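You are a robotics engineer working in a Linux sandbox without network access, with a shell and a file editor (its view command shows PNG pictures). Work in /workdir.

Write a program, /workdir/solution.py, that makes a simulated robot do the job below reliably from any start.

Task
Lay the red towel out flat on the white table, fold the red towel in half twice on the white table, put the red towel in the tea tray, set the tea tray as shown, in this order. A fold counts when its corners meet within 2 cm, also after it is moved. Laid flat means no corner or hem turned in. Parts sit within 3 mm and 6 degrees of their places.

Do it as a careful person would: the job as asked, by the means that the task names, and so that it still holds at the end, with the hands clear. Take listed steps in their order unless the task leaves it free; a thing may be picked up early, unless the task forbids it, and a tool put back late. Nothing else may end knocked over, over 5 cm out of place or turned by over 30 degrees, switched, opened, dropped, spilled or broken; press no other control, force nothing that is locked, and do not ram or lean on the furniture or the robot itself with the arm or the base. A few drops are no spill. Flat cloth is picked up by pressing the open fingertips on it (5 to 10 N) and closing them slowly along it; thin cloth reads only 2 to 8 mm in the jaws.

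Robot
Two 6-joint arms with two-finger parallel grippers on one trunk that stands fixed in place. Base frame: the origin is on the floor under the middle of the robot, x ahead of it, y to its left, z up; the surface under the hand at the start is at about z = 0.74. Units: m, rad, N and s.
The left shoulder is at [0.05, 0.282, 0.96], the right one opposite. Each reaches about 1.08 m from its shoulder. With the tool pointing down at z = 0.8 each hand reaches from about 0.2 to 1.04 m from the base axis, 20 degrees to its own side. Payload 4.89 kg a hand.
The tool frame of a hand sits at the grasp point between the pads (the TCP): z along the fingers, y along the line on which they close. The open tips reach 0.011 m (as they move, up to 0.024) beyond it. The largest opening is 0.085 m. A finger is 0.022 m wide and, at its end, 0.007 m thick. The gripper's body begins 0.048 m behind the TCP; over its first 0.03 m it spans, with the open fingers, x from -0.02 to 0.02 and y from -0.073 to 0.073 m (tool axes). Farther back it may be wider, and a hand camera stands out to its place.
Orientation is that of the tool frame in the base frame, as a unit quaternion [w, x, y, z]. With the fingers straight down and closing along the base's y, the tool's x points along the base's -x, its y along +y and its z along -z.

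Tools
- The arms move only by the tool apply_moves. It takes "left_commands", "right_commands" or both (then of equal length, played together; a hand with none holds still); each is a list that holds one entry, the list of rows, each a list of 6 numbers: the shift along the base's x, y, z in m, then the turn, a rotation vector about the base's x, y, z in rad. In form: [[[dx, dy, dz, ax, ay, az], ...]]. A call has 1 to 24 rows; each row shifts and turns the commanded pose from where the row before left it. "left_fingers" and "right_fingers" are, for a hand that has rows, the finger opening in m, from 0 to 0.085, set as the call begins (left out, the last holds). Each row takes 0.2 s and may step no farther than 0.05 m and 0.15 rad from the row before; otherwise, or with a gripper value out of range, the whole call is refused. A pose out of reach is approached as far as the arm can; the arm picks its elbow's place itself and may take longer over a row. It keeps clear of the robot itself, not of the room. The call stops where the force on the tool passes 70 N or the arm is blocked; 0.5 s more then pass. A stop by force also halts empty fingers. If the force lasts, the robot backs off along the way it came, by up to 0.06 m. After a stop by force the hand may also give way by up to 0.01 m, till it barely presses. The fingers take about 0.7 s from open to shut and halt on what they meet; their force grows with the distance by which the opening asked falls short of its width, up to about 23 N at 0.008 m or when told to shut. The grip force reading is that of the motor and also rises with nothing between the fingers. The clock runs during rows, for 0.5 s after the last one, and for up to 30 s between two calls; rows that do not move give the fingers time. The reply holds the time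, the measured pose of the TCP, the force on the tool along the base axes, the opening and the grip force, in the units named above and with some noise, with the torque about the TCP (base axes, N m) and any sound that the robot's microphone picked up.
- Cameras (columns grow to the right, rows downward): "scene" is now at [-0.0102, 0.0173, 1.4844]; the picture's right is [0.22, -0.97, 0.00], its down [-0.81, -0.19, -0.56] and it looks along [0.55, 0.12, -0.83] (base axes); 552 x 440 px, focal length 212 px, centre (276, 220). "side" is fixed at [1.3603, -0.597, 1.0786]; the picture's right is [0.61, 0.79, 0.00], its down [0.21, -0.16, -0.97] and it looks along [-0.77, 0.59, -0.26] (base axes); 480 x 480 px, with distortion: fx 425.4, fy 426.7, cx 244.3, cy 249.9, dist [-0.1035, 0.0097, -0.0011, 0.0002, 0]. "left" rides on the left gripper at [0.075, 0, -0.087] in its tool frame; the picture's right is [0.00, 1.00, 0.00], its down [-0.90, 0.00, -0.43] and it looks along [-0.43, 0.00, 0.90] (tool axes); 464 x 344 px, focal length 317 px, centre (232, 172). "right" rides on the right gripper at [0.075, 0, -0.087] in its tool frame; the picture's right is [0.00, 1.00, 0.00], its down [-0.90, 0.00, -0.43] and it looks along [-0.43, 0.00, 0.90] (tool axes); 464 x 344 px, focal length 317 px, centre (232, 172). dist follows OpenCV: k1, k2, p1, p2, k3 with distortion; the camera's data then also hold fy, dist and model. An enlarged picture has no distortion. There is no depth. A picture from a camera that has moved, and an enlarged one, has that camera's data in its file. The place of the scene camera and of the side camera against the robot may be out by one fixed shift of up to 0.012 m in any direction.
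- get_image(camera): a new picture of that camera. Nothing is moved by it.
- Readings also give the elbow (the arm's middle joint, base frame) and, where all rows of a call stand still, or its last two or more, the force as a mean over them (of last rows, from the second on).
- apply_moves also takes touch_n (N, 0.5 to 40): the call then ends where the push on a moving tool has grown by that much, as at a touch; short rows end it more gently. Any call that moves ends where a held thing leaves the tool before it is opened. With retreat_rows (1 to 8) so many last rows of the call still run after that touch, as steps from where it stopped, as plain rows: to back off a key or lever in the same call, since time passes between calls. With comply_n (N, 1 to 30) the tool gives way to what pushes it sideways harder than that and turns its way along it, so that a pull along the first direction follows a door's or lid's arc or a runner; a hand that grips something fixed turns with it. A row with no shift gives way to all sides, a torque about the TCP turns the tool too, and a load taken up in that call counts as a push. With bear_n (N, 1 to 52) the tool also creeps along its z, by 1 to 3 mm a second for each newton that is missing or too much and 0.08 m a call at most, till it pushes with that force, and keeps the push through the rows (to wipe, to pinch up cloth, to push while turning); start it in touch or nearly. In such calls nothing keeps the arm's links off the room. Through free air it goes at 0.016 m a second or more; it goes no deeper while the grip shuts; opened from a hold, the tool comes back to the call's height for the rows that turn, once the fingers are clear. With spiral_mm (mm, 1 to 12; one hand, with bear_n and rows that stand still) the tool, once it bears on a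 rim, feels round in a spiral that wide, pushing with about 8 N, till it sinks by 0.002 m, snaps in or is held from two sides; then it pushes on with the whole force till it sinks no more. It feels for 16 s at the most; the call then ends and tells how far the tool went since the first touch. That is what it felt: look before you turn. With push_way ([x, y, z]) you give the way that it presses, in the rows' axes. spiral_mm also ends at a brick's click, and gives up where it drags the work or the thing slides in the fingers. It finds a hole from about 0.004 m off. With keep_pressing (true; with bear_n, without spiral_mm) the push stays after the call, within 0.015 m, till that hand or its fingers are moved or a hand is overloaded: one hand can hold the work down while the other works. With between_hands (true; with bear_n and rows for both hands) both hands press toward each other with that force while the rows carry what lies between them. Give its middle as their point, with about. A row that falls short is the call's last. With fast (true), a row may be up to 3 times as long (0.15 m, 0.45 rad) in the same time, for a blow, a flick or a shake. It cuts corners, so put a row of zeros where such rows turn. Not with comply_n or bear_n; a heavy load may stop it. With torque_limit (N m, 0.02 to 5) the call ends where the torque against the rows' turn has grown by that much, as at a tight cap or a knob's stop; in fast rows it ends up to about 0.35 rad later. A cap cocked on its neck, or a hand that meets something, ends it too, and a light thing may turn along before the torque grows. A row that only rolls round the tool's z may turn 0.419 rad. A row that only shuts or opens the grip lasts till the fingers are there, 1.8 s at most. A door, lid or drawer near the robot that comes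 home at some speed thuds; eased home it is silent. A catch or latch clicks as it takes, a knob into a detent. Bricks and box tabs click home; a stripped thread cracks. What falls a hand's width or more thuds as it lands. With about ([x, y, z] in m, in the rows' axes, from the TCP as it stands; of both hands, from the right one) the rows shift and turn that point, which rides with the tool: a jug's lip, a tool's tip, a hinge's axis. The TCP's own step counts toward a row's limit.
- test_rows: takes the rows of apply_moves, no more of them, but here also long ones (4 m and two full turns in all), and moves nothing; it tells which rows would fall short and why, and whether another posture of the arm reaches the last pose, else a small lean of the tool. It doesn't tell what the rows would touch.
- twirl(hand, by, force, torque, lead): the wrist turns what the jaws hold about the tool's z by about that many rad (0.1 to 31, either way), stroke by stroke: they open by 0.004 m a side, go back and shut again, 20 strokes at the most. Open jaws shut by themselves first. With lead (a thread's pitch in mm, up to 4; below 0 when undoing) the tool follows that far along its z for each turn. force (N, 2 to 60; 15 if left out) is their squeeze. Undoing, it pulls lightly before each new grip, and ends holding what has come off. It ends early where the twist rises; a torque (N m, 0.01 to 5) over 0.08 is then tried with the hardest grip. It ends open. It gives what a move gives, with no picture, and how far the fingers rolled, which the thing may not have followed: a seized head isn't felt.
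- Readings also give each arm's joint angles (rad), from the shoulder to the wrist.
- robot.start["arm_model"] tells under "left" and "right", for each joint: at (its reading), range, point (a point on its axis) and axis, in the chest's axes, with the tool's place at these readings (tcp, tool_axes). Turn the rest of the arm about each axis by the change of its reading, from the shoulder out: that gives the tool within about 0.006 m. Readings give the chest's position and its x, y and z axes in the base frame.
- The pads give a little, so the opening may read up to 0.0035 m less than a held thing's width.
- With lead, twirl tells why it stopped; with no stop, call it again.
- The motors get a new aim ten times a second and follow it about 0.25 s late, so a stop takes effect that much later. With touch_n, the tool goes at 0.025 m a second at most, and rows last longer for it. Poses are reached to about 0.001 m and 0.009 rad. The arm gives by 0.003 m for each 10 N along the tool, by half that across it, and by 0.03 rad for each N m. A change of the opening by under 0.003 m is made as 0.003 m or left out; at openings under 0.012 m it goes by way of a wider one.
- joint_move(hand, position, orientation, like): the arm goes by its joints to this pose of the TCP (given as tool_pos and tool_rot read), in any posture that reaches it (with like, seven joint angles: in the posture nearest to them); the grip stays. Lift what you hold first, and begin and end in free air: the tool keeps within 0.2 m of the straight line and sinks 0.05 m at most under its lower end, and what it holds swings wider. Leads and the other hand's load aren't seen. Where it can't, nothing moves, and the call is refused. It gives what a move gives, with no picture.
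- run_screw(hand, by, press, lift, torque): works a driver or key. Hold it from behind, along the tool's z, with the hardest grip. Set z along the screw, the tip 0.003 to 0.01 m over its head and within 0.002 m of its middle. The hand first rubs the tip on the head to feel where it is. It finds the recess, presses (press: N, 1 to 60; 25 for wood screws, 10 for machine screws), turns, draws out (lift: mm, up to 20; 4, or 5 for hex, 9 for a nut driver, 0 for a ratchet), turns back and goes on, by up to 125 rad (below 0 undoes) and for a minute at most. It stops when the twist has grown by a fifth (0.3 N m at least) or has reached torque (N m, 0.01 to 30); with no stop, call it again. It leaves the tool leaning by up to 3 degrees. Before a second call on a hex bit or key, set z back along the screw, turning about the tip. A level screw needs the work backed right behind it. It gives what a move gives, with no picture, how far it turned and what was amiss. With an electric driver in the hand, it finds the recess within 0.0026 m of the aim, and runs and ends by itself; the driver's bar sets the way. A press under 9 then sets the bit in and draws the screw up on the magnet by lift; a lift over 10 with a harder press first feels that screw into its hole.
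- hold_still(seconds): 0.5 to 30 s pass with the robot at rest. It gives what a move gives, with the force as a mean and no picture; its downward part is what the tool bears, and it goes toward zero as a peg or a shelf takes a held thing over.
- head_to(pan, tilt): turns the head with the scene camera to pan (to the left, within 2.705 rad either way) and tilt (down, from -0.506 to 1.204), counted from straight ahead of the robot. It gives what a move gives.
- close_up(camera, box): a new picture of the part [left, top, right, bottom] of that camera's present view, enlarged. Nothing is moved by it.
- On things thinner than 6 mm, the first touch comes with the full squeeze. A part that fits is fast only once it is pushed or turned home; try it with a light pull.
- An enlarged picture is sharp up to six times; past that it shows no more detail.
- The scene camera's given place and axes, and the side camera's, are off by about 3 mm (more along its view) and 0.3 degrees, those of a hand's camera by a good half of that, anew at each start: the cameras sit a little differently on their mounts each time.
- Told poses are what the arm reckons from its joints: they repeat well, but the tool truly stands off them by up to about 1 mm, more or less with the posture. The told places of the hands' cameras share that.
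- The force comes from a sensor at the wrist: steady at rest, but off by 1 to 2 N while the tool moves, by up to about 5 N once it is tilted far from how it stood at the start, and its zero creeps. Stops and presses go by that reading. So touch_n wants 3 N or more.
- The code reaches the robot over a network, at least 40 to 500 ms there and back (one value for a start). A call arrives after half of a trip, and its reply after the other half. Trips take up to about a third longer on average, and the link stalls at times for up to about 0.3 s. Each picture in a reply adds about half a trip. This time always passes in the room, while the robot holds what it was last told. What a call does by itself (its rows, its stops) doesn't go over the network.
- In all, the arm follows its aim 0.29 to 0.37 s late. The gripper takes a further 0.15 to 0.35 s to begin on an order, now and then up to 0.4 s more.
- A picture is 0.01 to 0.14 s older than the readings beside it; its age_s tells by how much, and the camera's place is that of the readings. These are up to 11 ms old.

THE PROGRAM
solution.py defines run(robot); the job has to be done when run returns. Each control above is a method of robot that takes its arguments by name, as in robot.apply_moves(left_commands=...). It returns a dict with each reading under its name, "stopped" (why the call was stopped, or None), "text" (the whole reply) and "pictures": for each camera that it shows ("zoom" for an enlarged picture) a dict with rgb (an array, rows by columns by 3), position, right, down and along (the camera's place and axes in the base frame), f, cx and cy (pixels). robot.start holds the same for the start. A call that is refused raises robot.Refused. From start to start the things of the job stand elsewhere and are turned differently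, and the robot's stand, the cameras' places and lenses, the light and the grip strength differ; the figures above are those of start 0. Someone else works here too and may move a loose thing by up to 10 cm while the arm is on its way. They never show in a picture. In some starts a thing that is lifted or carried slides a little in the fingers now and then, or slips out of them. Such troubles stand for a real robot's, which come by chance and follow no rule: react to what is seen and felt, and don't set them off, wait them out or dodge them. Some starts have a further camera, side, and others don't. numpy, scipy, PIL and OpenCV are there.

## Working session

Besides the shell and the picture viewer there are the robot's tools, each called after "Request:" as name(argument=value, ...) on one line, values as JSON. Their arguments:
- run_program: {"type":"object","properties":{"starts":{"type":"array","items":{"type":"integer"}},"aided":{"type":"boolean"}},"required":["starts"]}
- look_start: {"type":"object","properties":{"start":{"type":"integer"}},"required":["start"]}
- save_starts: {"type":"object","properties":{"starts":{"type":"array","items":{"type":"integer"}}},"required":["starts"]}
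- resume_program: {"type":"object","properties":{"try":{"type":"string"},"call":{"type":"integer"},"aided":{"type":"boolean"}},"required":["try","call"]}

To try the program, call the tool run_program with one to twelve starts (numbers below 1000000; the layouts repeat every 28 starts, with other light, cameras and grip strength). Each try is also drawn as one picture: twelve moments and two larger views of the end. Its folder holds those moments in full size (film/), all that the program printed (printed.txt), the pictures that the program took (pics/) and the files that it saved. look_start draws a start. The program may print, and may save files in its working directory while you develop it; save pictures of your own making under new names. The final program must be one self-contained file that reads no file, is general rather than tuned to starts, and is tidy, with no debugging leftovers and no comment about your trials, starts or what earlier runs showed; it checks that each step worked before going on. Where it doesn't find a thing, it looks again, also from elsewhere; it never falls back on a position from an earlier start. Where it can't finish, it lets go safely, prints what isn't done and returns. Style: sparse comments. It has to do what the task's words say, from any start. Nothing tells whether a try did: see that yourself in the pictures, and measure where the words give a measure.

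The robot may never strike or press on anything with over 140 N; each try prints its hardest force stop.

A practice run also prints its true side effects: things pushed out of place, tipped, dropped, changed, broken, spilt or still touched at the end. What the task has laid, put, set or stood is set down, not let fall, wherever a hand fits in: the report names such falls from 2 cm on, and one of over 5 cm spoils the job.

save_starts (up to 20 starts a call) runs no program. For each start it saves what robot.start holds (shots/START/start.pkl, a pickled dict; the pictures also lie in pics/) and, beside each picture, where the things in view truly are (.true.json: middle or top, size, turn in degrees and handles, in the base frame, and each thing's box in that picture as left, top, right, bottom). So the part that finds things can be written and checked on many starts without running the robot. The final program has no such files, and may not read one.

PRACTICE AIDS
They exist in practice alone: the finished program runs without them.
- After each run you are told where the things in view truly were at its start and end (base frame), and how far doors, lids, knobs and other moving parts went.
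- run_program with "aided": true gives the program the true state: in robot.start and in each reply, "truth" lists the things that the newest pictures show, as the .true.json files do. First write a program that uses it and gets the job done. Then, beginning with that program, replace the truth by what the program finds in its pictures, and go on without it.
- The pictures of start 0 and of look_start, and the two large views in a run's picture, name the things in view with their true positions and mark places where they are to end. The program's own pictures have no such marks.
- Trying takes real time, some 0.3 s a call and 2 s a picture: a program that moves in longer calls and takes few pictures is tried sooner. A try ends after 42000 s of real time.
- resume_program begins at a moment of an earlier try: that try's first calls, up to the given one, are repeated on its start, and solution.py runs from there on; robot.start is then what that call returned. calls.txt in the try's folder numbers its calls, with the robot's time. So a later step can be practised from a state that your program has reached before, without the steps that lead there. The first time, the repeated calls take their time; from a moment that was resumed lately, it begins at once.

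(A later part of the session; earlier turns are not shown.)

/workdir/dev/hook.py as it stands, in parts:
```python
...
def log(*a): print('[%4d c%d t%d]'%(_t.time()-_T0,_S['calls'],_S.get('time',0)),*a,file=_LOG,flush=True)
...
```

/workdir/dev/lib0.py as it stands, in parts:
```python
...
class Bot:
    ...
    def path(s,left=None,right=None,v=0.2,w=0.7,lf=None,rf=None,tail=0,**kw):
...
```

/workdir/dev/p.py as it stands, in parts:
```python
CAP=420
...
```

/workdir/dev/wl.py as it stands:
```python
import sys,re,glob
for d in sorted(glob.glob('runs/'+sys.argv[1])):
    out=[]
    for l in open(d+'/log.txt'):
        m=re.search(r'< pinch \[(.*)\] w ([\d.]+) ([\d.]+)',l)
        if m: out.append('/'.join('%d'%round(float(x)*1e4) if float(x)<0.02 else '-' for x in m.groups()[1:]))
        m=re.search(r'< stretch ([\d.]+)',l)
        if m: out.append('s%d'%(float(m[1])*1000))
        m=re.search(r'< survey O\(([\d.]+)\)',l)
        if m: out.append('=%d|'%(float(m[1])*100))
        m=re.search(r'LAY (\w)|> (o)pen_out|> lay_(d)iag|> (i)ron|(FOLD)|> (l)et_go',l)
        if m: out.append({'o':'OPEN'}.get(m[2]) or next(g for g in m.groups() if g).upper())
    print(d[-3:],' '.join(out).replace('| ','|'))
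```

```bash
cd /workdir && python3 dev/wl.py '078*' | cut -c1-120; python3 - <<'E'
import re,glob,cv2,numpy as np,os
ims=[]
for d in sorted(glob.glob('runs/07[589]_*')+glob.glob('runs/081_*')):
    fs=sorted(glob.glob(d+'/o_*.png')); L=open(d+'/log.txt').read().splitlines()
    t0=os.path.getmtime(fs[0]); first=int(re.match(r'\[ *(\d+)',next(l for l in L if '< survey' in l))[1])
    ts=np.array([os.path.getmtime(f)-t0+first for f in fs]); gap=None
    for i,l in enumerate(L):
        if '< stretch' in l: g=re.search(r'stretch ([\d.]+) w ([\d.]+) ([\d.]+)',l)
        if '< left_view' in l and 'lay_diagonal' in L[i-1]:
            nxt=next((re.search(r'LAY \w+|> pinch|> draw_out|CAP',x)[0] for x in L[i:] if re.search(r'LAY \w+|> pinch|> draw_out|CAP',x)),'')
            if nxt=='LAY far' or float(g[1])<0.41: continue
            k=int(np.searchsorted(ts,int(re.match(r'\[ *(\d+)',l)[1])+1.0))-1
            im=cv2.resize(cv2.imread(fs[k]),(264,200),interpolation=cv2.INTER_AREA)
            cv2.putText(im,'%s s%d %d/%d %s'%(d[-3:],float(g[1])*1000,float(g[2])*1e4,float(g[3])*1e4,nxt),(3,194),0,0.45,(255,0,0),1); ims.append(im)
cols=5
while len(ims)%cols: ims.append(np.zeros_like(ims[0]))
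cv2.imwrite('v/m1.png',np.vstack([np.hstack(ims[i:i+cols]) for i in range(0,len(ims),cols)]))
E
```

```text
148 =19|L =20|OPEN -/27 17/27 27/27 D s395 F 23/27 s415 L =96|N 23/23 s416 L =106|23/23 FOLD FOLD
150 =20|L =20|OPEN -/25 28/25 D s421 F 25/25 s414 L =100|N 25/25 s423 L =106|20/28 FOLD FOLD
151 =19|L =19|OPEN -/29 23/29 D s454 F 29/29 s423 L =102|N 23/23 s423 L =106|23/29 FOLD FOLD
152 =20|L =20|OPEN -/29 19/29 D s453 F 24/29 s404 L =98|I L =100|N 24/29 s415 L =107|19/24 FOLD FOLD
153 =19|L =19|OPEN -/23 32/23 D s398 O 23/23 s424 L =46|O 21/28 s390 L =90|N 23/28 s414 L =102|23/23 FOLD FOLD L
154 =20|L =20|OPEN -/23 23/23 D s434 F 23/23 s410 L =98|N 26/26 s413 L =107|20/26 FOLD FOLD
155 =19|L =19|OPEN -/23 29/23 D s408 F 32/23 s423 L =96|N 29/32 s422 L =106|23/23 FOLD FOLD
156 =19|L =20|OPEN -/25 L =35|OPEN -/32 L =26|O 20/25 s388 L =75|O 25/25 s410 L =88|N 20/25 s422 L =105|25/27 FOLD FOLD
```

View /workdir/v/m1.png

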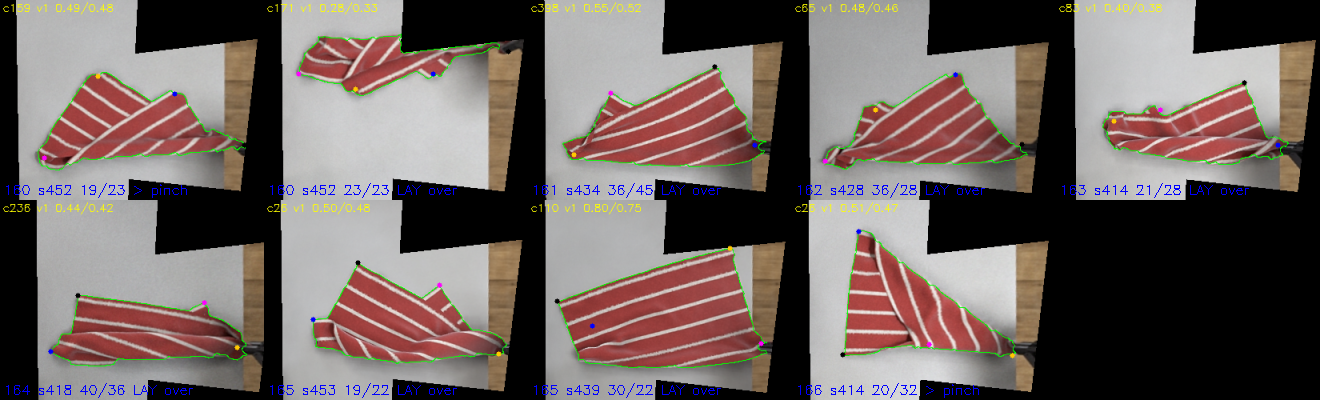

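```bash
cd /workdir && for d in runs/07[589]_* runs/081_*; do grep -B2 -E "< pinch \[(right|)\] w 0.000" $d/log.txt | grep "> pinch" | sed -E "s/^\[ *[0-9]* (c[0-9]*) t[0-9]*\] > pinch/${d##*start} \1/; s/, r:\[[^]]*\]//" ; done | grep "{l" | cut -c1-90; grep -E "\] (FOLD1|! FOLD2)" runs/081_start161/log.txt | cut -c1-220; ls -t --time-style=full-iso runs/081_start161/o_* | wc -l; python3 - <<'E'
import re,glob,cv2,numpy as np,os
ims=[]
for d,lo,hi in (('runs/081_start161',166,198),('runs/081_start167',134,146)):
    fs=sorted(glob.glob(d+'/o_*.png')); L=open(d+'/log.txt').read().splitlines()
    t0=os.path.getmtime(fs[0]); first=int(re.match(r'\[ *(\d+)',next(l for l in L if '< survey' in l))[1])
    T=[tuple(map(int,re.match(r'\[ *(\d+) c(\d+)',l).groups())) for l in L if l.startswith('[')]
    a=min(t for t,c in T if c>=lo); b=max(t for t,c in T if c<=hi)
    ims+=[cv2.resize(cv2.imread(f),(264,200)) for f in fs if a-2<=os.path.getmtime(f)-t0+first<=b+1][:7]
cols=5
while len(ims)%cols: ims.append(np.zeros_like(ims[0]))
cv2.imwrite('v/m1.png',np.vstack([np.hstack(ims[i:i+cols]) for i in range(0,len(ims),cols)]))
E
```

```text
150 c60 {l:[0.895, 0.136, 0.742, -1.322, -0.037, 0.145]} 0.042 8
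160 c79 {l:[0.977, 0.186, 0.742, -0.872, 0.278, 0.383]} 0.042 8
160 c86 {l:[0.985, 0.196, 0.742, -1.14, 0.322, 0.409]} 0.048 8
160 c93 {l:[0.993, 0.2, 0.742, -0.973, 0.349, 0.413]} 0.054 8
160 c173 {l:[0.897, 0.041, 0.742, -0.717, 0.038, -0.033]} 0.042 8
160 c219 {l:[0.964, 0.141, 0.742, -2.511, 0.242, 0.177]} 0.042 8
162 c82 {l:[0.849, 0.128, 0.742, -1.388, -0.018, 0.098]} 0.042 8
162 c163 {l:[0.808, 0.182, 0.742, 1.647, 0.0, 0.35]} 0.042 8
164 c114 {l:[0.881, 0.087, 0.742, -1.36, -0.031, 0.147]} 0.042 8
[1419 c168 t399] FOLD1 at [0.743, -0.257] sides [147.0, 456.0, 155.0, 450.0] dents [5.0, 5.0, 9.0, 4.0] top 0.755 D 457 449 13 5 454 452 (885,196,1) (885,191,13) (885,-258,6) (886,-261,1)
[1502 c196 t456] ! FOLD2 the towel does not slide to the table's edge
75
```

View /workdir/v/m1.png

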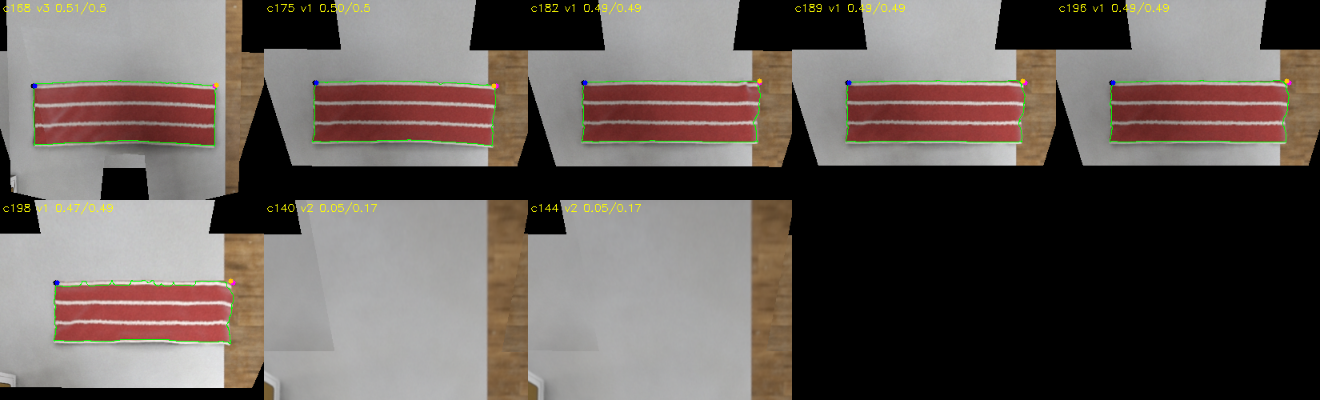

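```bash
cd /workdir; ls; wc -l src/*; cat mk.sh; cat src/a_base.py
```

```text
__pycache__
brief.sh
dev
fl.sh
last.sh
lg.py
mk.sh
mont.py
om.sh
pics
rr.sh
runs
shots
solution.py
src
start0
summ.py
sv.sh
v
zm.sh
zz.sh
  115 src/a_base.py
  156 src/b_arms.py
  130 src/c_outline.py
  376 src/d_towel.py
  172 src/e_fold.py
  415 src/f_tea.py
   48 src/g_run.py
 1412 total
#!/bin/bash
# mk.sh [dev run file]: build solution.py
if [ -n "$1" ]; then cat src/*.py dev/hook.py "$@" > solution.py; else cat src/*.py > solution.py; fi
python3 -m py_compile solution.py && python3 -m pyflakes solution.py 2>/dev/null | head
"""Lay the red towel flat, fold it twice, put it in the tea tray and set the tray."""
from collections import namedtuple
from contextlib import suppress
from itertools import permutations

import cv2
import numpy as np
from scipy import ndimage, signal
from scipy.spatial.transform import Rotation

HANDS = ("left", "right")
SIDE = {"left": 1, "right": -1}
TABLE_Z = 0.74
CLOTH_Z = TABLE_Z + 0.002
OPEN = 0.085
TIP = 0.024  # shut fingertips beyond the TCP
DOWN = np.diag([-1.0, 1.0, -1.0])
X, Y = np.eye(2)


class Trouble(Exception):
    """A step did not work."""


def turn(x=0.0, y=0.0, z=0.0):
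    return Rotation.from_rotvec([x, y, z]).as_matrix()


def unit(v):
    return np.asarray(v, float) / max(np.linalg.norm(v), 1e-9)


def heading(angle):
    return np.array([np.cos(angle), np.sin(angle)])


def bearing(v):
    return float(np.arctan2(v[1], v[0]))


def left_of(v):
    return np.array([-v[1], v[0]])


def wrap(angle):
    return (angle + np.pi) % (2 * np.pi) - np.pi


def dist(a, b):
    return float(np.linalg.norm(np.subtract(a, b)))


def disc(radius):
    r = int(round(radius))
    return (np.hypot(*np.mgrid[-r:r + 1, -r:r + 1]) <= r + 0.3).astype(np.uint8)


class View:
    """A hand-camera picture with its geometry."""

    def __init__(self, picture, opening=OPEN):
        self.rgb = self.balanced(np.asarray(picture["rgb"], np.float32))
        self.origin = np.asarray(picture["position"], float)
        self.axes = np.array([picture["right"], picture["down"], picture["along"]], float)
        self.f = picture["f"]
        self.centre = np.array([picture["cx"], picture["cy"]]) - 0.5
        rows, cols = np.indices(self.rgb.shape[:2])
        below, beside = (rows - self.centre[1]) / self.f, abs(cols - self.centre[0]) / self.f
        above_fingers = below < 0.05 + 8 * opening ** 2
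        self.clear = (above_fingers | (beside < 4 * opening - 0.025)).astype(np.float32)

    @staticmethod
    def balanced(rgb):
        """The picture with the colour cast of the table taken out."""
        px = rgb.reshape(-1, 3)
        top, low = px.max(1), px.min(1)
        grey = px[(top - low < 0.22 * top) & (top > 90) & (top < 250)]
        if len(grey) < 500:
            return rgb
        cast = np.median(grey / grey.mean(1, keepdims=True), axis=0)
        clipped = np.clip((rgb.min(2, keepdims=True) - 235) / 20, 0, 1)
        return (rgb / (cast + (1 - cast) * clipped)).astype(np.float32)

    def project(self, points):
        d = (np.asarray(points, float) - self.origin) @ self.axes.T
        return self.centre + self.f * d[..., :2] / np.maximum(d[..., 2:], 1e-3)

    def sample(self, image, points):
        uv = self.project(points).astype(np.float32)
        flat = uv.reshape(-1, uv.shape[-2], 2)
        got = cv2.remap(image, flat[..., 0], flat[..., 1], cv2.INTER_LINEAR)
        return got.reshape(uv.shape[:-1] + image.shape[2:])

    def sees(self, points):
        return self.sample(self.clear, points) > 0.99


class Grid:
    """Square cells on a level plane; rows run along x and columns along y."""

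    def __init__(self, low, high, step):
        self.low, self.step = np.asarray(low, float), step
        self.x = np.arange(low[0], high[0], step)
        self.y = np.arange(low[1], high[1], step)

    def points(self, z):
        x, y = np.meshgrid(self.x, self.y, indexing="ij")
        return np.stack([x, y, np.full_like(x, z)], -1)

    def place(self, cells):
        return self.low + self.step * np.asarray(cells, float)

    def at(self, image, xy):
        cells = np.moveaxis((np.asarray(xy) - self.low) / self.step, -1, 0)
        return ndimage.map_coordinates(image.astype(np.float32), cells, order=1)
```

```bash
cd /workdir; cat src/b_arms.py src/c_outline.py
```

```text
# ---------------------------------------------------------------- arms

def pose(xy, z, yaw=0.0, lean=(0.0, 0.0)):
    """Place of the shut fingertips, the way the camera faces, and the way the fingertips lean."""
    return np.array([xy[0], xy[1], z, yaw, lean[0], lean[1]], float)


def shifted(p, xy=(0.0, 0.0), z=0.0):
    return p + pose(xy, z)


def rotation(p):
    return turn(x=p[5], y=-p[4]) @ turn(z=p[3]) @ DOWN


def tcp(p):
    return p[:3] - TIP * rotation(p)[:, 2]


def arm_span(hand, p):
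    """How far the arm's two long links stretch for a pose, and their bearing."""
    along = rotation(p)[:, 2]
    wrist = tcp(p) - 0.242 * along - [0.06, 0.42 * SIDE[hand], 0.96]
    pan = bearing(wrist) + SIDE[hand] * np.arcsin(min(1, 0.134 / np.linalg.norm(wrist[:2])))
    joint = wrist - 0.1 * unit(np.cross(along, [-np.sin(pan), np.cos(pan), 0]))
    return np.hypot(joint[:2] @ heading(pan), joint[2]), pan


def in_reach(hand, p):
    return arm_span(hand, p)[0] < 0.803


def can_roll(hand, p):
    return abs(arm_span(hand, p)[1] - p[3]) < 2.9


def eased(hand, p, away=None):
    """The pose, leaned outward as far as the arm needs to reach it."""
    if away is None:
        away = unit([p[0], max(0.0, p[1] - 0.42 * SIDE[hand])])
    options = [p + pose((0, 0), 0, lean=more * away) for more in np.arange(0, 1.3 - p[4], 0.03)]
    return next((q for q in options if in_reach(hand, q)),
                min(options, key=lambda q: arm_span(hand, q)[0]))


def viewpoint(hand, at, height, yaw=0.0, least=-0.25):
    """A pose whose camera, at a height over the table, looks as steeply down on a place as reach allows."""
    for lean in np.arange(least, 0.8, 0.05):
        back = height * np.tan(0.25 + lean) - 0.111 * np.sin(lean) - 0.075 * np.cos(lean)
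        p = pose(at - back * heading(yaw), TABLE_Z + height - 0.111 * np.cos(lean) + 0.075 * np.sin(lean),
                 yaw, lean * heading(yaw))
        if in_reach(hand, p):
            break
    return p


class Arms:
    def __init__(self, robot):
        self.robot = robot
        self.now = dict(robot.start)

    def call(self, tool, **args):
        try:
            reply = getattr(self.robot, tool)(**args)
        except self.robot.Refused as refusal:
            raise Trouble(f"{tool} was refused: {refusal}") from refusal
        self.now.update(reply)
        return reply

    def width(self, hand):
        return self.now[hand + "_grip_width"]

    def force(self, hand):
        return np.array(self.now[hand + "_contact_force"])

    def pose(self, hand):
        w, x, y, z = self.now[hand + "_tool_rot"]
        axes = Rotation.from_quat([x, y, z, w]).as_matrix()
        tips = np.array(self.now[hand + "_tool_pos"]) + TIP * axes[:, 2]
        lean = unit(axes[:2, 2]) * np.arctan2(np.linalg.norm(axes[:2, 2]), -axes[2, 2])
        yaw = bearing((turn(x=lean[1], y=-lean[0]).T @ axes @ DOWN)[:, 0])
        joints = self.now[hand + "_joint angles"]
        rolled = SIDE[hand] * (joints[-1] - joints[0])
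        return pose(tips, tips[2], rolled + wrap(yaw - rolled), lean)

    def look(self, hand):
        return View(self.call("get_image", camera=hand)["pictures"][hand], self.width(hand))

    def rows(self, paths, speed, starts=None):
        """Rows that take the hands through their poses in step, and the poses at which they end."""
        trails = {hand: [starts[hand] if starts else self.pose(hand)] for hand in paths}
        for k in range(max(len(path) for path in paths.values())):
            legs = {hand: (trails[hand][-1], eased(hand, path[min(k, len(path) - 1)]))
                    for hand, path in paths.items()}
            count = 1
            for a, b in legs.values():
                way, swing = dist(a[:3], b[:3]), dist(a[3:], b[3:])
                count = max(count, way / (0.2 * speed), (way + TIP * swing) / 0.049, swing / 0.135)
            for hand, (a, b) in legs.items():
                trails[hand] += list(np.linspace(a, b, int(np.ceil(count)) + 1)[1:])
        rows = {}
        for hand, trail in trails.items():
            turns = Rotation.from_matrix([rotation(p) for p in trail])
            steps = np.diff([tcp(p) for p in trail], axis=0)
            rows[hand] = np.hstack([steps, (turns[1:] * turns[:-1].inv()).as_rotvec()]).tolist()
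        return rows, {hand: trail[-1] for hand, trail in trails.items()}

    def play(self, rows, fingers=None, **options):
        """Run rows; tells why they were stopped, if they were."""
        for first in range(0, max(map(len, rows.values())), 24):
            args = {hand + "_commands": [part[first:first + 24]] for hand, part in rows.items()}
            if fingers is not None:
                args.update({hand + "_fingers": float(fingers) for hand in rows})
            stopped = self.call("apply_moves", **args, **options)["stopped"]
            if stopped:
                return stopped
        return None

    def move(self, paths, speed=0.25, fingers=None, rest=0):
        paths = {hand: np.atleast_2d(path) for hand, path in paths.items()}
        for _ in range(2):
            rows, ends = self.rows(paths, speed)
            stopped = self.play({hand: part + [[0.0] * 6] * rest for hand, part in rows.items()}, fingers)
            if not (stopped and "in row 1 " in stopped and "left the tool" in stopped):
                break
        if stopped:
            raise Trouble(stopped)
        short = [hand for hand, end in ends.items() if dist(self.pose(hand)[:3], end[:3]) > 0.025]
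        if short:
            # The aim stays where the rows left it, so it is brought back to the hand.
            self.play(self.rows({hand: [self.pose(hand)] for hand in short}, speed, ends)[0])
            raise Trouble(f"the {short[0]} hand fell short")

    def feel(self, hand, goal, newtons, speed=0.05):
        """Creep toward a pose; tells whether something resisted on the way."""
        rows, _ = self.rows({hand: [goal]}, speed)
        stopped = self.play(rows, touch_n=newtons)
        if stopped and "left the tool" in stopped:
            raise Trouble(stopped)
        return bool(stopped)

    def grip(self, hands, opening, rows=4, **options):
        self.play({hand: [[0.0] * 6] * rows for hand in hands}, opening, **options)

    def shift(self, hands, xy=(0.0, 0.0), z=0.0, **options):
        self.move({hand: shifted(self.pose(hand), xy, z) for hand in hands}, **options)

    def travel(self, goals, height, **options):
        """Go to poses by way of a safe height."""
        paths = {}
        for hand, goal in goals.items():
            here = self.pose(hand)
            paths[hand] = [shifted(p, z=max(0.0, height - p[2])) for p in (here, goal)] + [goal]
        self.move(paths, **options)


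# ---------------------------------------------------------------- seeing the towel

LONG, SHORT = 0.455, 0.312
TOP = Grid((0.2, -0.5), (1.3, 0.5), 0.001)
# side: 1 or -1 as the long hem runs to the right or to the left of the way inward, 0 where that is not known
Corner = namedtuple("Corner", "at inward angle side", defaults=[0])


def redness(view):
    r, g, b = np.moveaxis(cv2.GaussianBlur(view.rgb, (0, 0), 0.6), 2, 0)
    return (r - g - 1.5 * abs(g - b)) / (r + 25) * (r > 45)


def closed(mask):
    return cv2.morphologyEx(mask.astype(np.uint8), cv2.MORPH_CLOSE, disc(8)) > 0


def largest(mask):
    labels, count = ndimage.label(mask)
    if not count:
        return mask
    return ndimage.binary_fill_holes(labels == np.bincount(labels[mask]).argmax())


def sides(frame):
    return np.linalg.norm(frame - np.roll(frame, -1, 0), axis=1)


def bisector(frame, k):
    """The way into a frame from one of its corners."""
    return unit(unit(frame[k - 1] - frame[k]) + unit(frame[(k + 1) % 4] - frame[k]))


def hem_way(corner, side):
    return heading(bearing(corner.inward) - side * np.pi / 4)


class Shape:
    """A patch of the table's grid."""

    def __init__(self, mask, name):
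        self.mask = largest(mask)
        self.area = self.mask.sum() * TOP.step ** 2
        if self.area < 0.003:
            raise Trouble(f"the {name} is not in sight")
        contours, _ = cv2.findContours(self.mask.astype(np.uint8), cv2.RETR_EXTERNAL,
                                       cv2.CHAIN_APPROX_NONE)
        self.cells = contours[0][:, 0, ::-1]
        self.rim = TOP.place(self.cells)
        self.middle = TOP.place(np.argwhere(self.mask).mean(0))

    def frame(self):
        """The corners of the straight-sided figure that fits the rim, from near right anticlockwise."""
        box = cv2.boxPoints(cv2.minAreaRect(self.rim.astype(np.float32))).astype(float)
        box = np.array(sorted(box, key=lambda p: bearing(p - box.mean(0))))
        lines = []
        for a, b in zip(box, np.roll(box, -1, 0)):
            way = unit(b - a)
            along, off = (self.rim - a) @ way / dist(a, b), (self.rim - a) @ left_of(way)
            side = self.rim[(abs(along - 0.5) < 0.42) & (off < 0.035)]
            if len(side) < 20:
                return box
            line = cv2.fitLine(side.astype(np.float32) * 500, cv2.DIST_HUBER, 0, 0.01, 0.001).ravel()
            lines.append((left_of(line[:2]), left_of(line[:2]) @ line[2:] / 500))
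        return np.array([np.linalg.solve([m, n], [p, q])
                         for (m, p), (n, q) in zip(lines[-1:] + lines, lines)], float)

    def dents(self, frame, skip=0.0):
        """For each corner of the frame, how far the cloth falls short of the frame's sides around it."""
        gap = cv2.distanceTransform((~self.mask).astype(np.uint8), cv2.DIST_L2, 5) * TOP.step
        return np.array([max(TOP.at(gap, np.linspace(at + skip * unit(to - at), (at + to) / 2, 80)).max()
                             for to in (frame[k - 1], frame[k - 3])) for k, at in enumerate(frame)])


class Outline(Shape):
    """The towel's shape on the table, each cell taken from the nearest view that sees it."""

    def __init__(self, views, z=CLOTH_Z):
        self.views = list(views)
        points = TOP.points(z)
        self.red = np.zeros(points.shape[:2], np.float32)
        hems = np.zeros_like(self.red)
        nearest = np.full(self.red.shape, np.inf)
        for view in self.views:
            image = np.maximum(redness(view), 0)
            thin = cv2.morphologyEx(image, cv2.MORPH_TOPHAT, disc(3))
            away = np.linalg.norm(points - view.origin, axis=2)
            used = view.sees(points) & (away < nearest)
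            self.red[used], hems[used] = view.sample(image, points)[used], view.sample(thin, points)[used]
            nearest[used] = away[used]
        self.seen = np.isfinite(nearest)
        solid = largest(closed(cv2.morphologyEx((self.red > 0.24).astype(np.uint8), cv2.MORPH_OPEN, disc(2))))
        near = cv2.dilate(solid.astype(np.uint8), disc(12)) > 0
        # The outer stripes are as white as the table; only a thin red hem bounds them.
        super().__init__(closed(near & ((self.red > 0.24) | (hems > 0.045))), "towel")

    def corners(self, radius=35, widest=2.3):
        """Points of the rim with little cloth around them."""
        kernel = disc(radius).astype(np.float32)
        share = cv2.filter2D(self.mask.astype(np.float32), -1, kernel / kernel.sum())
        angles = 2 * np.pi * share[tuple(self.cells.T)]
        offsets = np.argwhere(kernel) - radius
        found = []
        for k in np.argsort(angles):
            if angles[k] > widest:
                break
            if all(dist(self.rim[k], other.at) > 0.04 for other in found):
                around = tuple(np.clip(self.cells[k] + offsets, 0, np.array(self.mask.shape) - 1).T)
                if self.seen[around].mean() > 0.8:
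                    found.append(Corner(self.rim[k], unit(offsets[self.mask[around]].mean(0)), angles[k]))
        return found

    def contrast(self, points, way):
        """How strongly the colour changes around points, going the given way."""
        inner = cv2.erode(self.mask.astype(np.uint8), disc(4))
        slope = sum(part * ndimage.gaussian_filter(self.red, 1.5, order=order)
                    for part, order in zip(way, ((1, 0), (0, 1))))
        return TOP.at(cv2.blur((inner * slope) ** 2, (41, 41)), points)

    def along_stripes(self, points, way):
        """The share of points where the stripes run the given way."""
        ahead, aside = self.contrast(points, way), self.contrast(points, left_of(way))
        return float(np.mean((aside > 3.5 * ahead) & (TOP.at(self.mask, points) > 0.5)))

    def with_side(self, corner):
        """The corner with its long hem, along which the stripes run."""
        spot = [corner.at + 0.035 * corner.inward]
        return corner._replace(side=min((1, -1), key=lambda side: self.contrast(spot, hem_way(corner, side))[0]))
```

```bash
cd /workdir; cat src/d_towel.py
```

```text
# ---------------------------------------------------------------- handling the towel

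Pinch = namedtuple("Pinch", "opening inset")
SHALLOW = Pinch(0.042, 0.037)
DEEP = Pinch(0.048, 0.062)  # since a sharply bent tip keeps its crease
TRAILING = SHORT - 0.04  # cloth that hangs from a held hem
NEAR, FAR = 0.68, 0.99  # the free stretch of the table along x, from the tea set to the end of reach
ROUNDS, PATIENCE = 30, 8  # in all, and of turning the towel over before it is opened out anew
STRAIGHT = 0.008  # most that a flat hem strays from its line
PARKED = pose((0.6, 0.27), 1.09)
HELD = 0.0014  # least opening with cloth in the jaws
# Height of the hand and its distance from the free end, as shares of the trailing length.
DRAPE = [(1.07, 0.0), (1.0, 0.0), (0.9, 0.2), (0.7, 0.48), (0.5, 0.69), (0.3, 0.85), (0.15, 0.93), (0.0, 1.0)]


def drape(end, way, length, drag):
    """Poses that lower hanging cloth so that its free end is trailed and never pushed."""
    return [shifted(end, -way * (length * (1 - out) + drag * up), length * up) for up, out in DRAPE]


def within_left_reach(corner):
    return dist(corner.at + 0.035 * corner.inward, (0.06, 0.42)) < 1.0


def table_edge(view):
    """The y of the table's right edge."""
    grid = Grid((0.66, -0.5), (0.95, 0.0), 0.002)
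    points = grid.points(TABLE_Z)
    rgb = view.sample(view.rgb, points)
    white = (rgb.max(2) - rgb.min(2) < 0.12 * rgb.max(2)) & (rgb.min(2) > 60) & view.sees(points)
    white = ndimage.binary_opening(white, np.ones((5, 3)))
    rows = white.any(1)
    if rows.mean() < 0.3:
        raise Trouble("the table is not in sight")
    return float(np.percentile(grid.y[white[rows].argmax(1)], 25))


class Towel:
    def __init__(self, arms):
        self.arms = arms
        self.edge = None  # y of the table's right edge
        self.mid = None  # y of the middle of the spread towel
        self.shunned = []  # places by which opening out was begun in vain

    def park_left(self):
        if dist(self.arms.pose("left")[:3], PARKED[:3]) > 0.02:
            self.arms.travel({"left": PARKED}, 0.9, fingers=OPEN)

    def is_free(self, at):
        """Whether a hand can come down there without meeting the tea set or missing the table."""
        return NEAR - 0.015 - 0.06 * (at[1] < self.edge + 0.3) < at[0] < 1.1 and 0 < at[1] - self.edge < 0.54

    def survey(self):
        """The towel's outline, with further looks from elsewhere while it is not on the free stretch."""
        views = []
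        for x, aside in ((0.65, 0.0), (0.36, -0.08), (0.8, 0.12)):
            y = aside + (-0.06 if self.mid is None else self.mid)
            self.arms.travel({"left": PARKED, "right": pose((x, y), 1.14, lean=(0.2, 0))},
                             0.95, fingers=OPEN, rest=1)
            views.append(self.arms.look("right"))
            try:
                if self.mid is None:
                    self.edge = table_edge(views[-1])
                    self.mid = self.edge + LONG / 2 + 0.022
                shape = Outline(views)
            except Trouble as trouble:
                print("Looking again:", trouble)
                continue
            if len(views) > 1 or shape.middle[0] > NEAR + 0.04:
                return shape
        raise Trouble("the towel is not in sight")

    def inspect(self, shape):
        """A sharper outline, each hand looking down on its own side."""
        spots = {}
        for hand in HANDS:
            y = self.mid + SIDE[hand] * 0.165
            spots[hand] = pose((min(shape.middle[0] - 0.02, 0.82), y), 1.02, -SIDE[hand] * np.pi / 2,
                               (0.2, SIDE[hand] * 0.1))
        self.arms.travel(spots, 0.9, fingers=OPEN, rest=1)
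        return Outline(shape.views + [self.arms.look(hand) for hand in HANDS])

    def touch_pose(self, hand, at, facing):
        """A pose with both fingertips level on the cloth, closing across the way it faces."""
        # The left wrist has to lean away from the leaflet that stands beside the table's free stretch.
        least = min(0.4, 3.5 * (at[1] - self.mid - 0.155) + 1.8 * max(0.0, at[0] - 0.9)) if hand == "left" else -1.0
        liked = np.array([0.0, max(0.0, least + 0.1)])
        options = []
        for swerve in (0, -0.2, 0.2, -0.45, 0.45, -0.8, 0.8):
            for flip in (0, -np.pi, np.pi, -2 * np.pi, 2 * np.pi):
                yaw = bearing(facing) + swerve + flip
                for lean in np.arange(-0.5, 0.51, 0.05):
                    p = pose(at, CLOTH_Z, yaw, lean * heading(yaw))
                    if p[5] > least:
                        options.append((dist(p[4:], liked) + 1.5 * abs(swerve) + 0.4 * abs(np.sin(flip / 2)), p))
        options = [p for _, p in sorted(options, key=lambda option: option[0]) if can_roll(hand, p)]
        if not options or not self.is_free(at):
            raise Trouble("there is no room for the hand at a corner")
        return next((p for p in options if in_reach(hand, p)), eased(hand, options[0]))

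    def pinch(self, spots, opening, newtons):
        """Pinch up the cloth at each spot; tells which hands hold some."""
        arms = self.arms
        short_by = 0.013 * (opening / OPEN) ** 2
        arms.move({hand: [shifted(p, z=0.04), shifted(p, z=0.003 - short_by)]
                   for hand, p in spots.items()}, speed=0.12, fingers=opening)
        arms.grip(spots, opening, 4, bear_n=newtons)
        arms.grip(spots, 0.0, 4, bear_n=newtons)
        arms.play({hand: [[0, 0, 0.012, 0, 0, 0]] * 2 for hand in spots})
        return [hand for hand in spots if arms.width(hand) > HELD + 0.0004]

    def take(self, corners, shape, pinch=SHALLOW):
        """Take a corner in each of the given hands."""
        corners = dict(corners)
        opening, inset = pinch

        def spots():
            return {hand: self.touch_pose(hand, c.at + inset * heading(bearing(c.inward) + 0.22 * c.side),
                                          hem_way(c, c.side)) for hand, c in corners.items()}

        for _ in range(3):
            self.arms.travel({hand: shifted(p, z=0.12) for hand, p in spots().items()},
                             0.88, fingers=OPEN, rest=1)
            for hand, expected in corners.items():
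                close = Outline(shape.views + [self.arms.look(hand)])
                near = [c._replace(side=expected.side) for c in close.corners(widest=3.0)
                        if dist(c.at, expected.at) < 0.05]
                if not near:
                    raise Trouble("a corner is not where it was")
                corners[hand] = min(near, key=lambda c: c.angle + 20 * dist(c.at, expected.at))
            for hand in self.pinch(spots(), opening, 8):
                del corners[hand]
            if not corners:
                return
            self.arms.grip(corners, opening, 2)
            opening, inset = opening + 0.006, inset + 0.004
        raise Trouble("a corner could not be pinched")

    def holding(self, hands):
        if any(self.arms.width(hand) < HELD for hand in hands):
            raise Trouble("the towel slipped out of the fingers")

    def carry(self, paths, speed=0.15, **options):
        self.arms.move(paths, speed, **options)
        self.holding(paths)

    def stretch(self, x, z, yaws, most):
        """Lift the towel in both hands and draw it taut; tells the gap between the hands."""
        arms = self.arms
        gap = min(dist(arms.pose("left")[:3], arms.pose("right")[:3]), most) - 0.015
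        left = self.mid + 0.2
        self.carry({"left": pose((x, left), z, yaws["left"], (0, 0.15)),
                    "right": pose((x, left - gap), z, yaws["right"])}, rest=2)
        taut = arms.feel("right", shifted(arms.pose("right"), (gap - most) * Y), 3.0)
        self.holding(HANDS)
        return dist(*(arms.pose(hand)[:2] for hand in HANDS)) - 0.006 * taut

    def trail(self, end, z, leans, way, drag):
        """Draw the held hem taut and trail the towel onto the table, the hem's middle ending at a place."""
        yaws = {hand: -SIDE[hand] * np.pi / 2 for hand in HANDS}
        gap = self.stretch(np.clip(end[0] - way * (TRAILING + drag), NEAR + 0.06, 0.88), CLOTH_Z + SHORT + 0.01,
                           yaws, LONG - 0.03)
        paths = {hand: drape(pose(end + SIDE[hand] * gap / 2 * Y, z, yaws[hand], lean), way * X, TRAILING, drag)
                 for hand, lean in zip(HANDS, leans)}
        self.carry({hand: path[0] for hand, path in paths.items()}, rest=3)
        self.carry(paths, 0.13)

    def lay_away(self, corners, shape):
        """Take a hem and carry it away, so that the opposite hem lands near and straight."""
        self.take(corners, shape)
        self.trail((FAR, self.mid + 0.012), CLOTH_Z + 0.008, ((0.5, 0.4), (0.35, 0)), 1, FAR - NEAR + 0.015 - TRAILING)
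        self.arms.grip(HANDS, 0.03, 3)
        self.arms.shift(HANDS, 0.02 * X, 0.07)

    def lay_toward(self, corners, shape):
        """Take the straight near hem, trail the towel out beyond it and wipe the pinches flat."""
        arms, opening = self.arms, SHALLOW.opening
        pull, back = opening / 2 + 0.015, 0.016
        self.take(corners, shape)
        self.trail((NEAR + 0.03 + pull - back, self.mid), CLOTH_Z + 0.017, ((0, 0.25), (0, 0)), -1, 0.08)
        arms.shift(HANDS, back * X, -0.014, speed=0.05)
        for part in (0.0, 0.6, 1.0):
            arms.grip(HANDS, part * opening, 3, bear_n=6)
        arms.play({hand: [[-pull / 4, 0.001 * SIDE[hand], 0, 0, 0, 0]] * 4 for hand in HANDS}, bear_n=4)
        arms.shift(HANDS, z=0.07)

    def left_view(self):
        self.arms.travel({"left": pose((0.77, self.mid + 0.14), 1.07, -np.pi / 2, (0.1, 0.08))},
                         0.9, fingers=OPEN, rest=1)
        return Outline([self.arms.look("left")])

    def best_hem(self, shape, corners, least=0.45):
        """Two corners with a long hem lying on top between them, the nearer hem if there are two."""
        best, best_rank = None, -np.inf
        for left, right in permutations(corners, 2):
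            length, way = dist(left.at, right.at), unit(left.at - right.at)
            if not 0.34 < length < LONG + 0.03 or way[1] < 0.5 or not within_left_reach(left):
                continue
            line = np.linspace(right.at, left.at, 21)[3:-2]
            for side in (1, -1):
                inward = -side * left_of(way)
                bare = np.mean(TOP.at(shape.mask, line - 0.04 * inward) < 0.5)
                score = min(shape.along_stripes(line + 0.035 * inward, way), bare + 0.45)
                score -= sum(0.25 * max(0.0, c.angle - 1.7) for c in (left, right)) + 1.5 * max(0, 0.43 - length)
                if score > least and score + 0.25 * side > best_rank:
                    best_rank = score + 0.25 * side
                    best = {"left": left._replace(side=side), "right": right._replace(side=-side)}
        return best

    def free_corners(self, shape, widest):
        return [c for c in shape.corners(widest=widest) if self.is_free(c.at + 0.035 * c.inward)]

    def far_tips(self, shape):
        """Corners that the left hand can take without meeting the right one."""
        held = self.arms.pose("right")[:2]
        return [c for c in self.free_corners(shape, 2.7) if within_left_reach(c) and c.at[1] > held[1] + 0.15
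                and dist(c.at + DEEP.inset * c.inward, held) > 0.17]

    def draw_out(self, end, length, yaw, steps=None):
        """Let the towel hang from the right hand and trail it toward the table's edge."""
        path = drape(pose(end, CLOTH_Z + 0.01, yaw), unit((-0.2, -1)), length, 0.12)[:steps]
        self.park_left()
        self.carry({"right": [shifted(self.arms.pose("right"), z=0.2), path[0]]}, 0.22, rest=3)
        self.carry({"right": path}, 0.18)

    def lay_diagonal(self, way, twist):
        """Draw two opposite corners apart and lay them down, the two loose ones trailing."""
        most = np.hypot(LONG, SHORT) - SHALLOW.inset - DEEP.inset
        yaws = {"left": -np.pi / 2, "right": np.pi / 2 + twist}
        gap = self.stretch(0.82 - 0.06 * way, CLOTH_Z + 0.28, yaws, most)
        end = np.array([0.85 + 0.12 * way, self.mid + 0.185])
        ends = {"left": pose(end, CLOTH_Z + 0.01, yaws["left"], (0.3, 0.35) if way > 0 else (0, 0.2)),
                "right": pose(end - gap * Y, CLOTH_Z + 0.02, yaws["right"])}
        self.carry({hand: drape(p, way * X, 0.24, 0.035) for hand, p in ends.items()})
        self.arms.grip(["left"], 0.05, 3)
        return end, gap > most - 0.012

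    def open_out(self, shape):
        """From a heap: take a corner, then the one opposite, till a long hem lies bare."""
        arms = self.arms
        tips = self.free_corners(shape, 3.0)
        if not tips:
            return self.fetch(shape)
        first = shape.with_side(min(tips, key=lambda c: c.angle - 6 * dist(c.at, shape.middle)
                                    + 12 * max(0, c.at[0] - 0.95, c.at[1] - 0.15, self.mid - 0.23 - c.at[1])
                                    + 3 * sum(dist(c.at, at) < 0.07 for at in self.shunned)))
        self.shunned.append(first.at)
        self.park_left()
        self.take({"right": first}, shape)
        twist = -first.side * np.pi / 4
        tips, wrong, way = [], None, -1
        for least in (0.2, 0.2, -0.3):
            if not tips:
                self.draw_out((0.7, self.mid - 0.45), 0.5, 0.8 + twist, 5)
                self.shunned.clear()
                shape = self.left_view()
                tips = self.far_tips(shape)
            if not tips:
                break
            held = arms.pose("right")[:2]
            self.take({"left": max(tips, key=lambda c: dist(c.at, held) - 0.04 * c.angle
                                   - 0.1 * (wrong is not None and dist(c.at, wrong) < 0.08))}, shape, DEEP)
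            laid, opposite = self.lay_diagonal(way, twist)
            wrong, way = (None, -way) if opposite else (laid, -1)
            shape = self.left_view()
            in_hand = Corner(arms.pose("right")[:2] - 0.03 * Y, Y, 0.0)
            hem = self.best_hem(shape, [c for c in self.free_corners(shape, 2.6)
                                        if dist(c.at, in_hand.at) > 0.12] + [in_hand], least if opposite else 0.45)
            if hem:
                if hem["right"].at is in_hand.at:
                    del hem["right"]
                else:
                    arms.grip(["right"], 0.05, 3)
                return self.lay_away(hem, shape)
            tips = self.far_tips(shape)
        self.shunned.append(np.array([0.73, self.edge + 0.04]))
        self.draw_out(self.shunned[-1], 0.33, 0.8 + twist)
        arms.grip(["right"], 0.05, 3)

    def fetch(self, shape):
        """Bring the towel back to the free stretch, held anywhere."""
        arms = self.arms
        depth = cv2.distanceTransform(shape.mask.astype(np.uint8), cv2.DIST_L2, 5)
        depth *= (TOP.y > self.edge + 0.02) & ((TOP.y < self.edge + 0.25) | (TOP.x[:, None] > NEAR))
        if not depth.any():
            raise Trouble("the towel is out of reach")
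        spot = eased("right", pose(TOP.place(np.unravel_index(depth.argmax(), depth.shape)), CLOTH_Z))
        arms.travel({"right": shifted(spot, z=0.1)}, 0.9, fingers=0.06)
        arms.feel("right", shifted(spot, z=-0.01), 6)
        for opening in (0.06, 0.0):
            arms.grip(["right"], opening, 4, bear_n=8)
        self.carry({"right": [shifted(spot, z=0.4), pose((0.8, self.mid - 0.05), CLOTH_Z + 0.4)]})
        self.let_go()

    def is_flat(self, shape):
        frame = shape.frame()
        lack = np.tile([SHORT, LONG], 2) - sides(frame)
        return lack[0::2].max() < 0.011 and lack[1::2].max() < 0.015 and shape.dents(frame).max() < STRAIGHT

    def near_hem_is_straight(self, shape):
        frame = shape.frame()
        return shape.dents(frame)[[0, 3]].max() < STRAIGHT and sides(frame)[3] > LONG - 0.018

    def hooked(self, shape, among):
        """The corners where just the tip is turned in."""
        frame = shape.frame()
        return [k for k in among if STRAIGHT <= shape.dents(frame)[k] < 0.026
                and shape.dents(frame, 0.045)[k] < STRAIGHT and self.is_free(frame[k] + 0.04 * bisector(frame, k))]

    def iron(self, shape, k):
        """Hold the towel down with one hand and sweep the other's fingertips out over a corner."""
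        arms, frame = self.arms, shape.frame()
        holder, wiper = HANDS if k < 2 else HANDS[::-1]
        inward, inset = bisector(frame, k), 2 * shape.dents(frame)[k] + 0.02
        lean = (0.5 * (k == 2), 0.4 * (wiper == "left"))
        spots = {holder: pose(frame.mean(0) + 0.05 * SIDE[holder] * Y, CLOTH_Z + 0.006, -SIDE[holder] * np.pi / 2),
                 wiper: shifted(eased(wiper, pose(frame[k] - 0.012 * inward, CLOTH_Z + 0.006, -SIDE[wiper] * np.pi / 2, lean)),
                                (inset + 0.012) * inward)}
        arms.travel({hand: shifted(p, z=0.03) for hand, p in spots.items()}, 0.86, fingers=0.0)
        arms.move(spots, 0.08)
        arms.grip(HANDS, 0.0, 6, bear_n=5)
        arms.play({wiper: [[0, 0, 0.0022, 0, 0, 0]] + [[*(-inward * (inset + 0.012) / 8), 0, 0, 0, 0]] * 8})
        arms.shift(HANDS, z=0.07)

    def let_go(self):
        """Bring whatever cloth is held down to the table and open the hands."""
        arms = self.arms
        hands = [hand for hand in HANDS if HELD < arms.width(hand) < 0.016]
        if not hands:
            return
        for hand in set(HANDS) - set(hands):
            arms.travel({hand: pose((0.6, 0.27 * SIDE[hand]), 1.09)}, 0.95, fingers=OPEN)
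        gap = min(dist(*(arms.pose(hand)[:2] for hand in HANDS)), 0.4) if len(hands) == 2 else 0.0
        paths = {}
        for hand in hands:
            here = arms.pose(hand)
            end = pose((NEAR + 0.06, self.mid + SIDE[hand] * gap / 2), CLOTH_Z + 0.015, here[3],
                       (0, 0.25 * (hand == "left")))
            paths[hand] = [shifted(here, z=max(0.03, 1.0 - here[2]))] + drape(end, -X, 0.2, 0.0)
        arms.move(paths, 0.18)
        arms.grip(hands, 0.05, 3)

    def lay_flat(self, folded=False):
        """Turn the towel over by its near hem till that hem lands straight, then lay it out by that hem."""
        patience, laid, hooks = 0 if folded else PATIENCE, None, []
        for _ in range(ROUNDS):
            try:
                self.let_go()
                shape = self.survey()
                covered = shape.area / (LONG * SHORT)
                if covered > 0.75:
                    shape = self.inspect(shape)
                    if self.is_flat(shape):
                        return shape
                trailed = {"away": (0, 3), "toward": range(4)}.get(laid, ())
                hooks = self.hooked(shape, trailed) if covered > 0.75 and not hooks else []
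                for k in hooks:
                    self.iron(shape, k)
                if hooks:
                    continue
                hem = patience > 0 and self.best_hem(shape, self.free_corners(shape, 2.6))
                patience = patience - 1 - 10 * max(0.0, 0.75 - covered) if hem else PATIENCE
                ready = laid == "away" and covered > 0.75 and self.near_hem_is_straight(shape)
                laid = "toward" if hem and ready and hem["left"].side > 0 else "away"
                if not hem:
                    self.open_out(shape)
                elif laid == "toward":
                    self.lay_toward(hem, shape)
                else:
                    self.lay_away(hem, shape)
            except Trouble as trouble:
                print("Trying again:", trouble)
                patience, laid = patience - 2, None
        raise Trouble("the towel does not lie flat")
```

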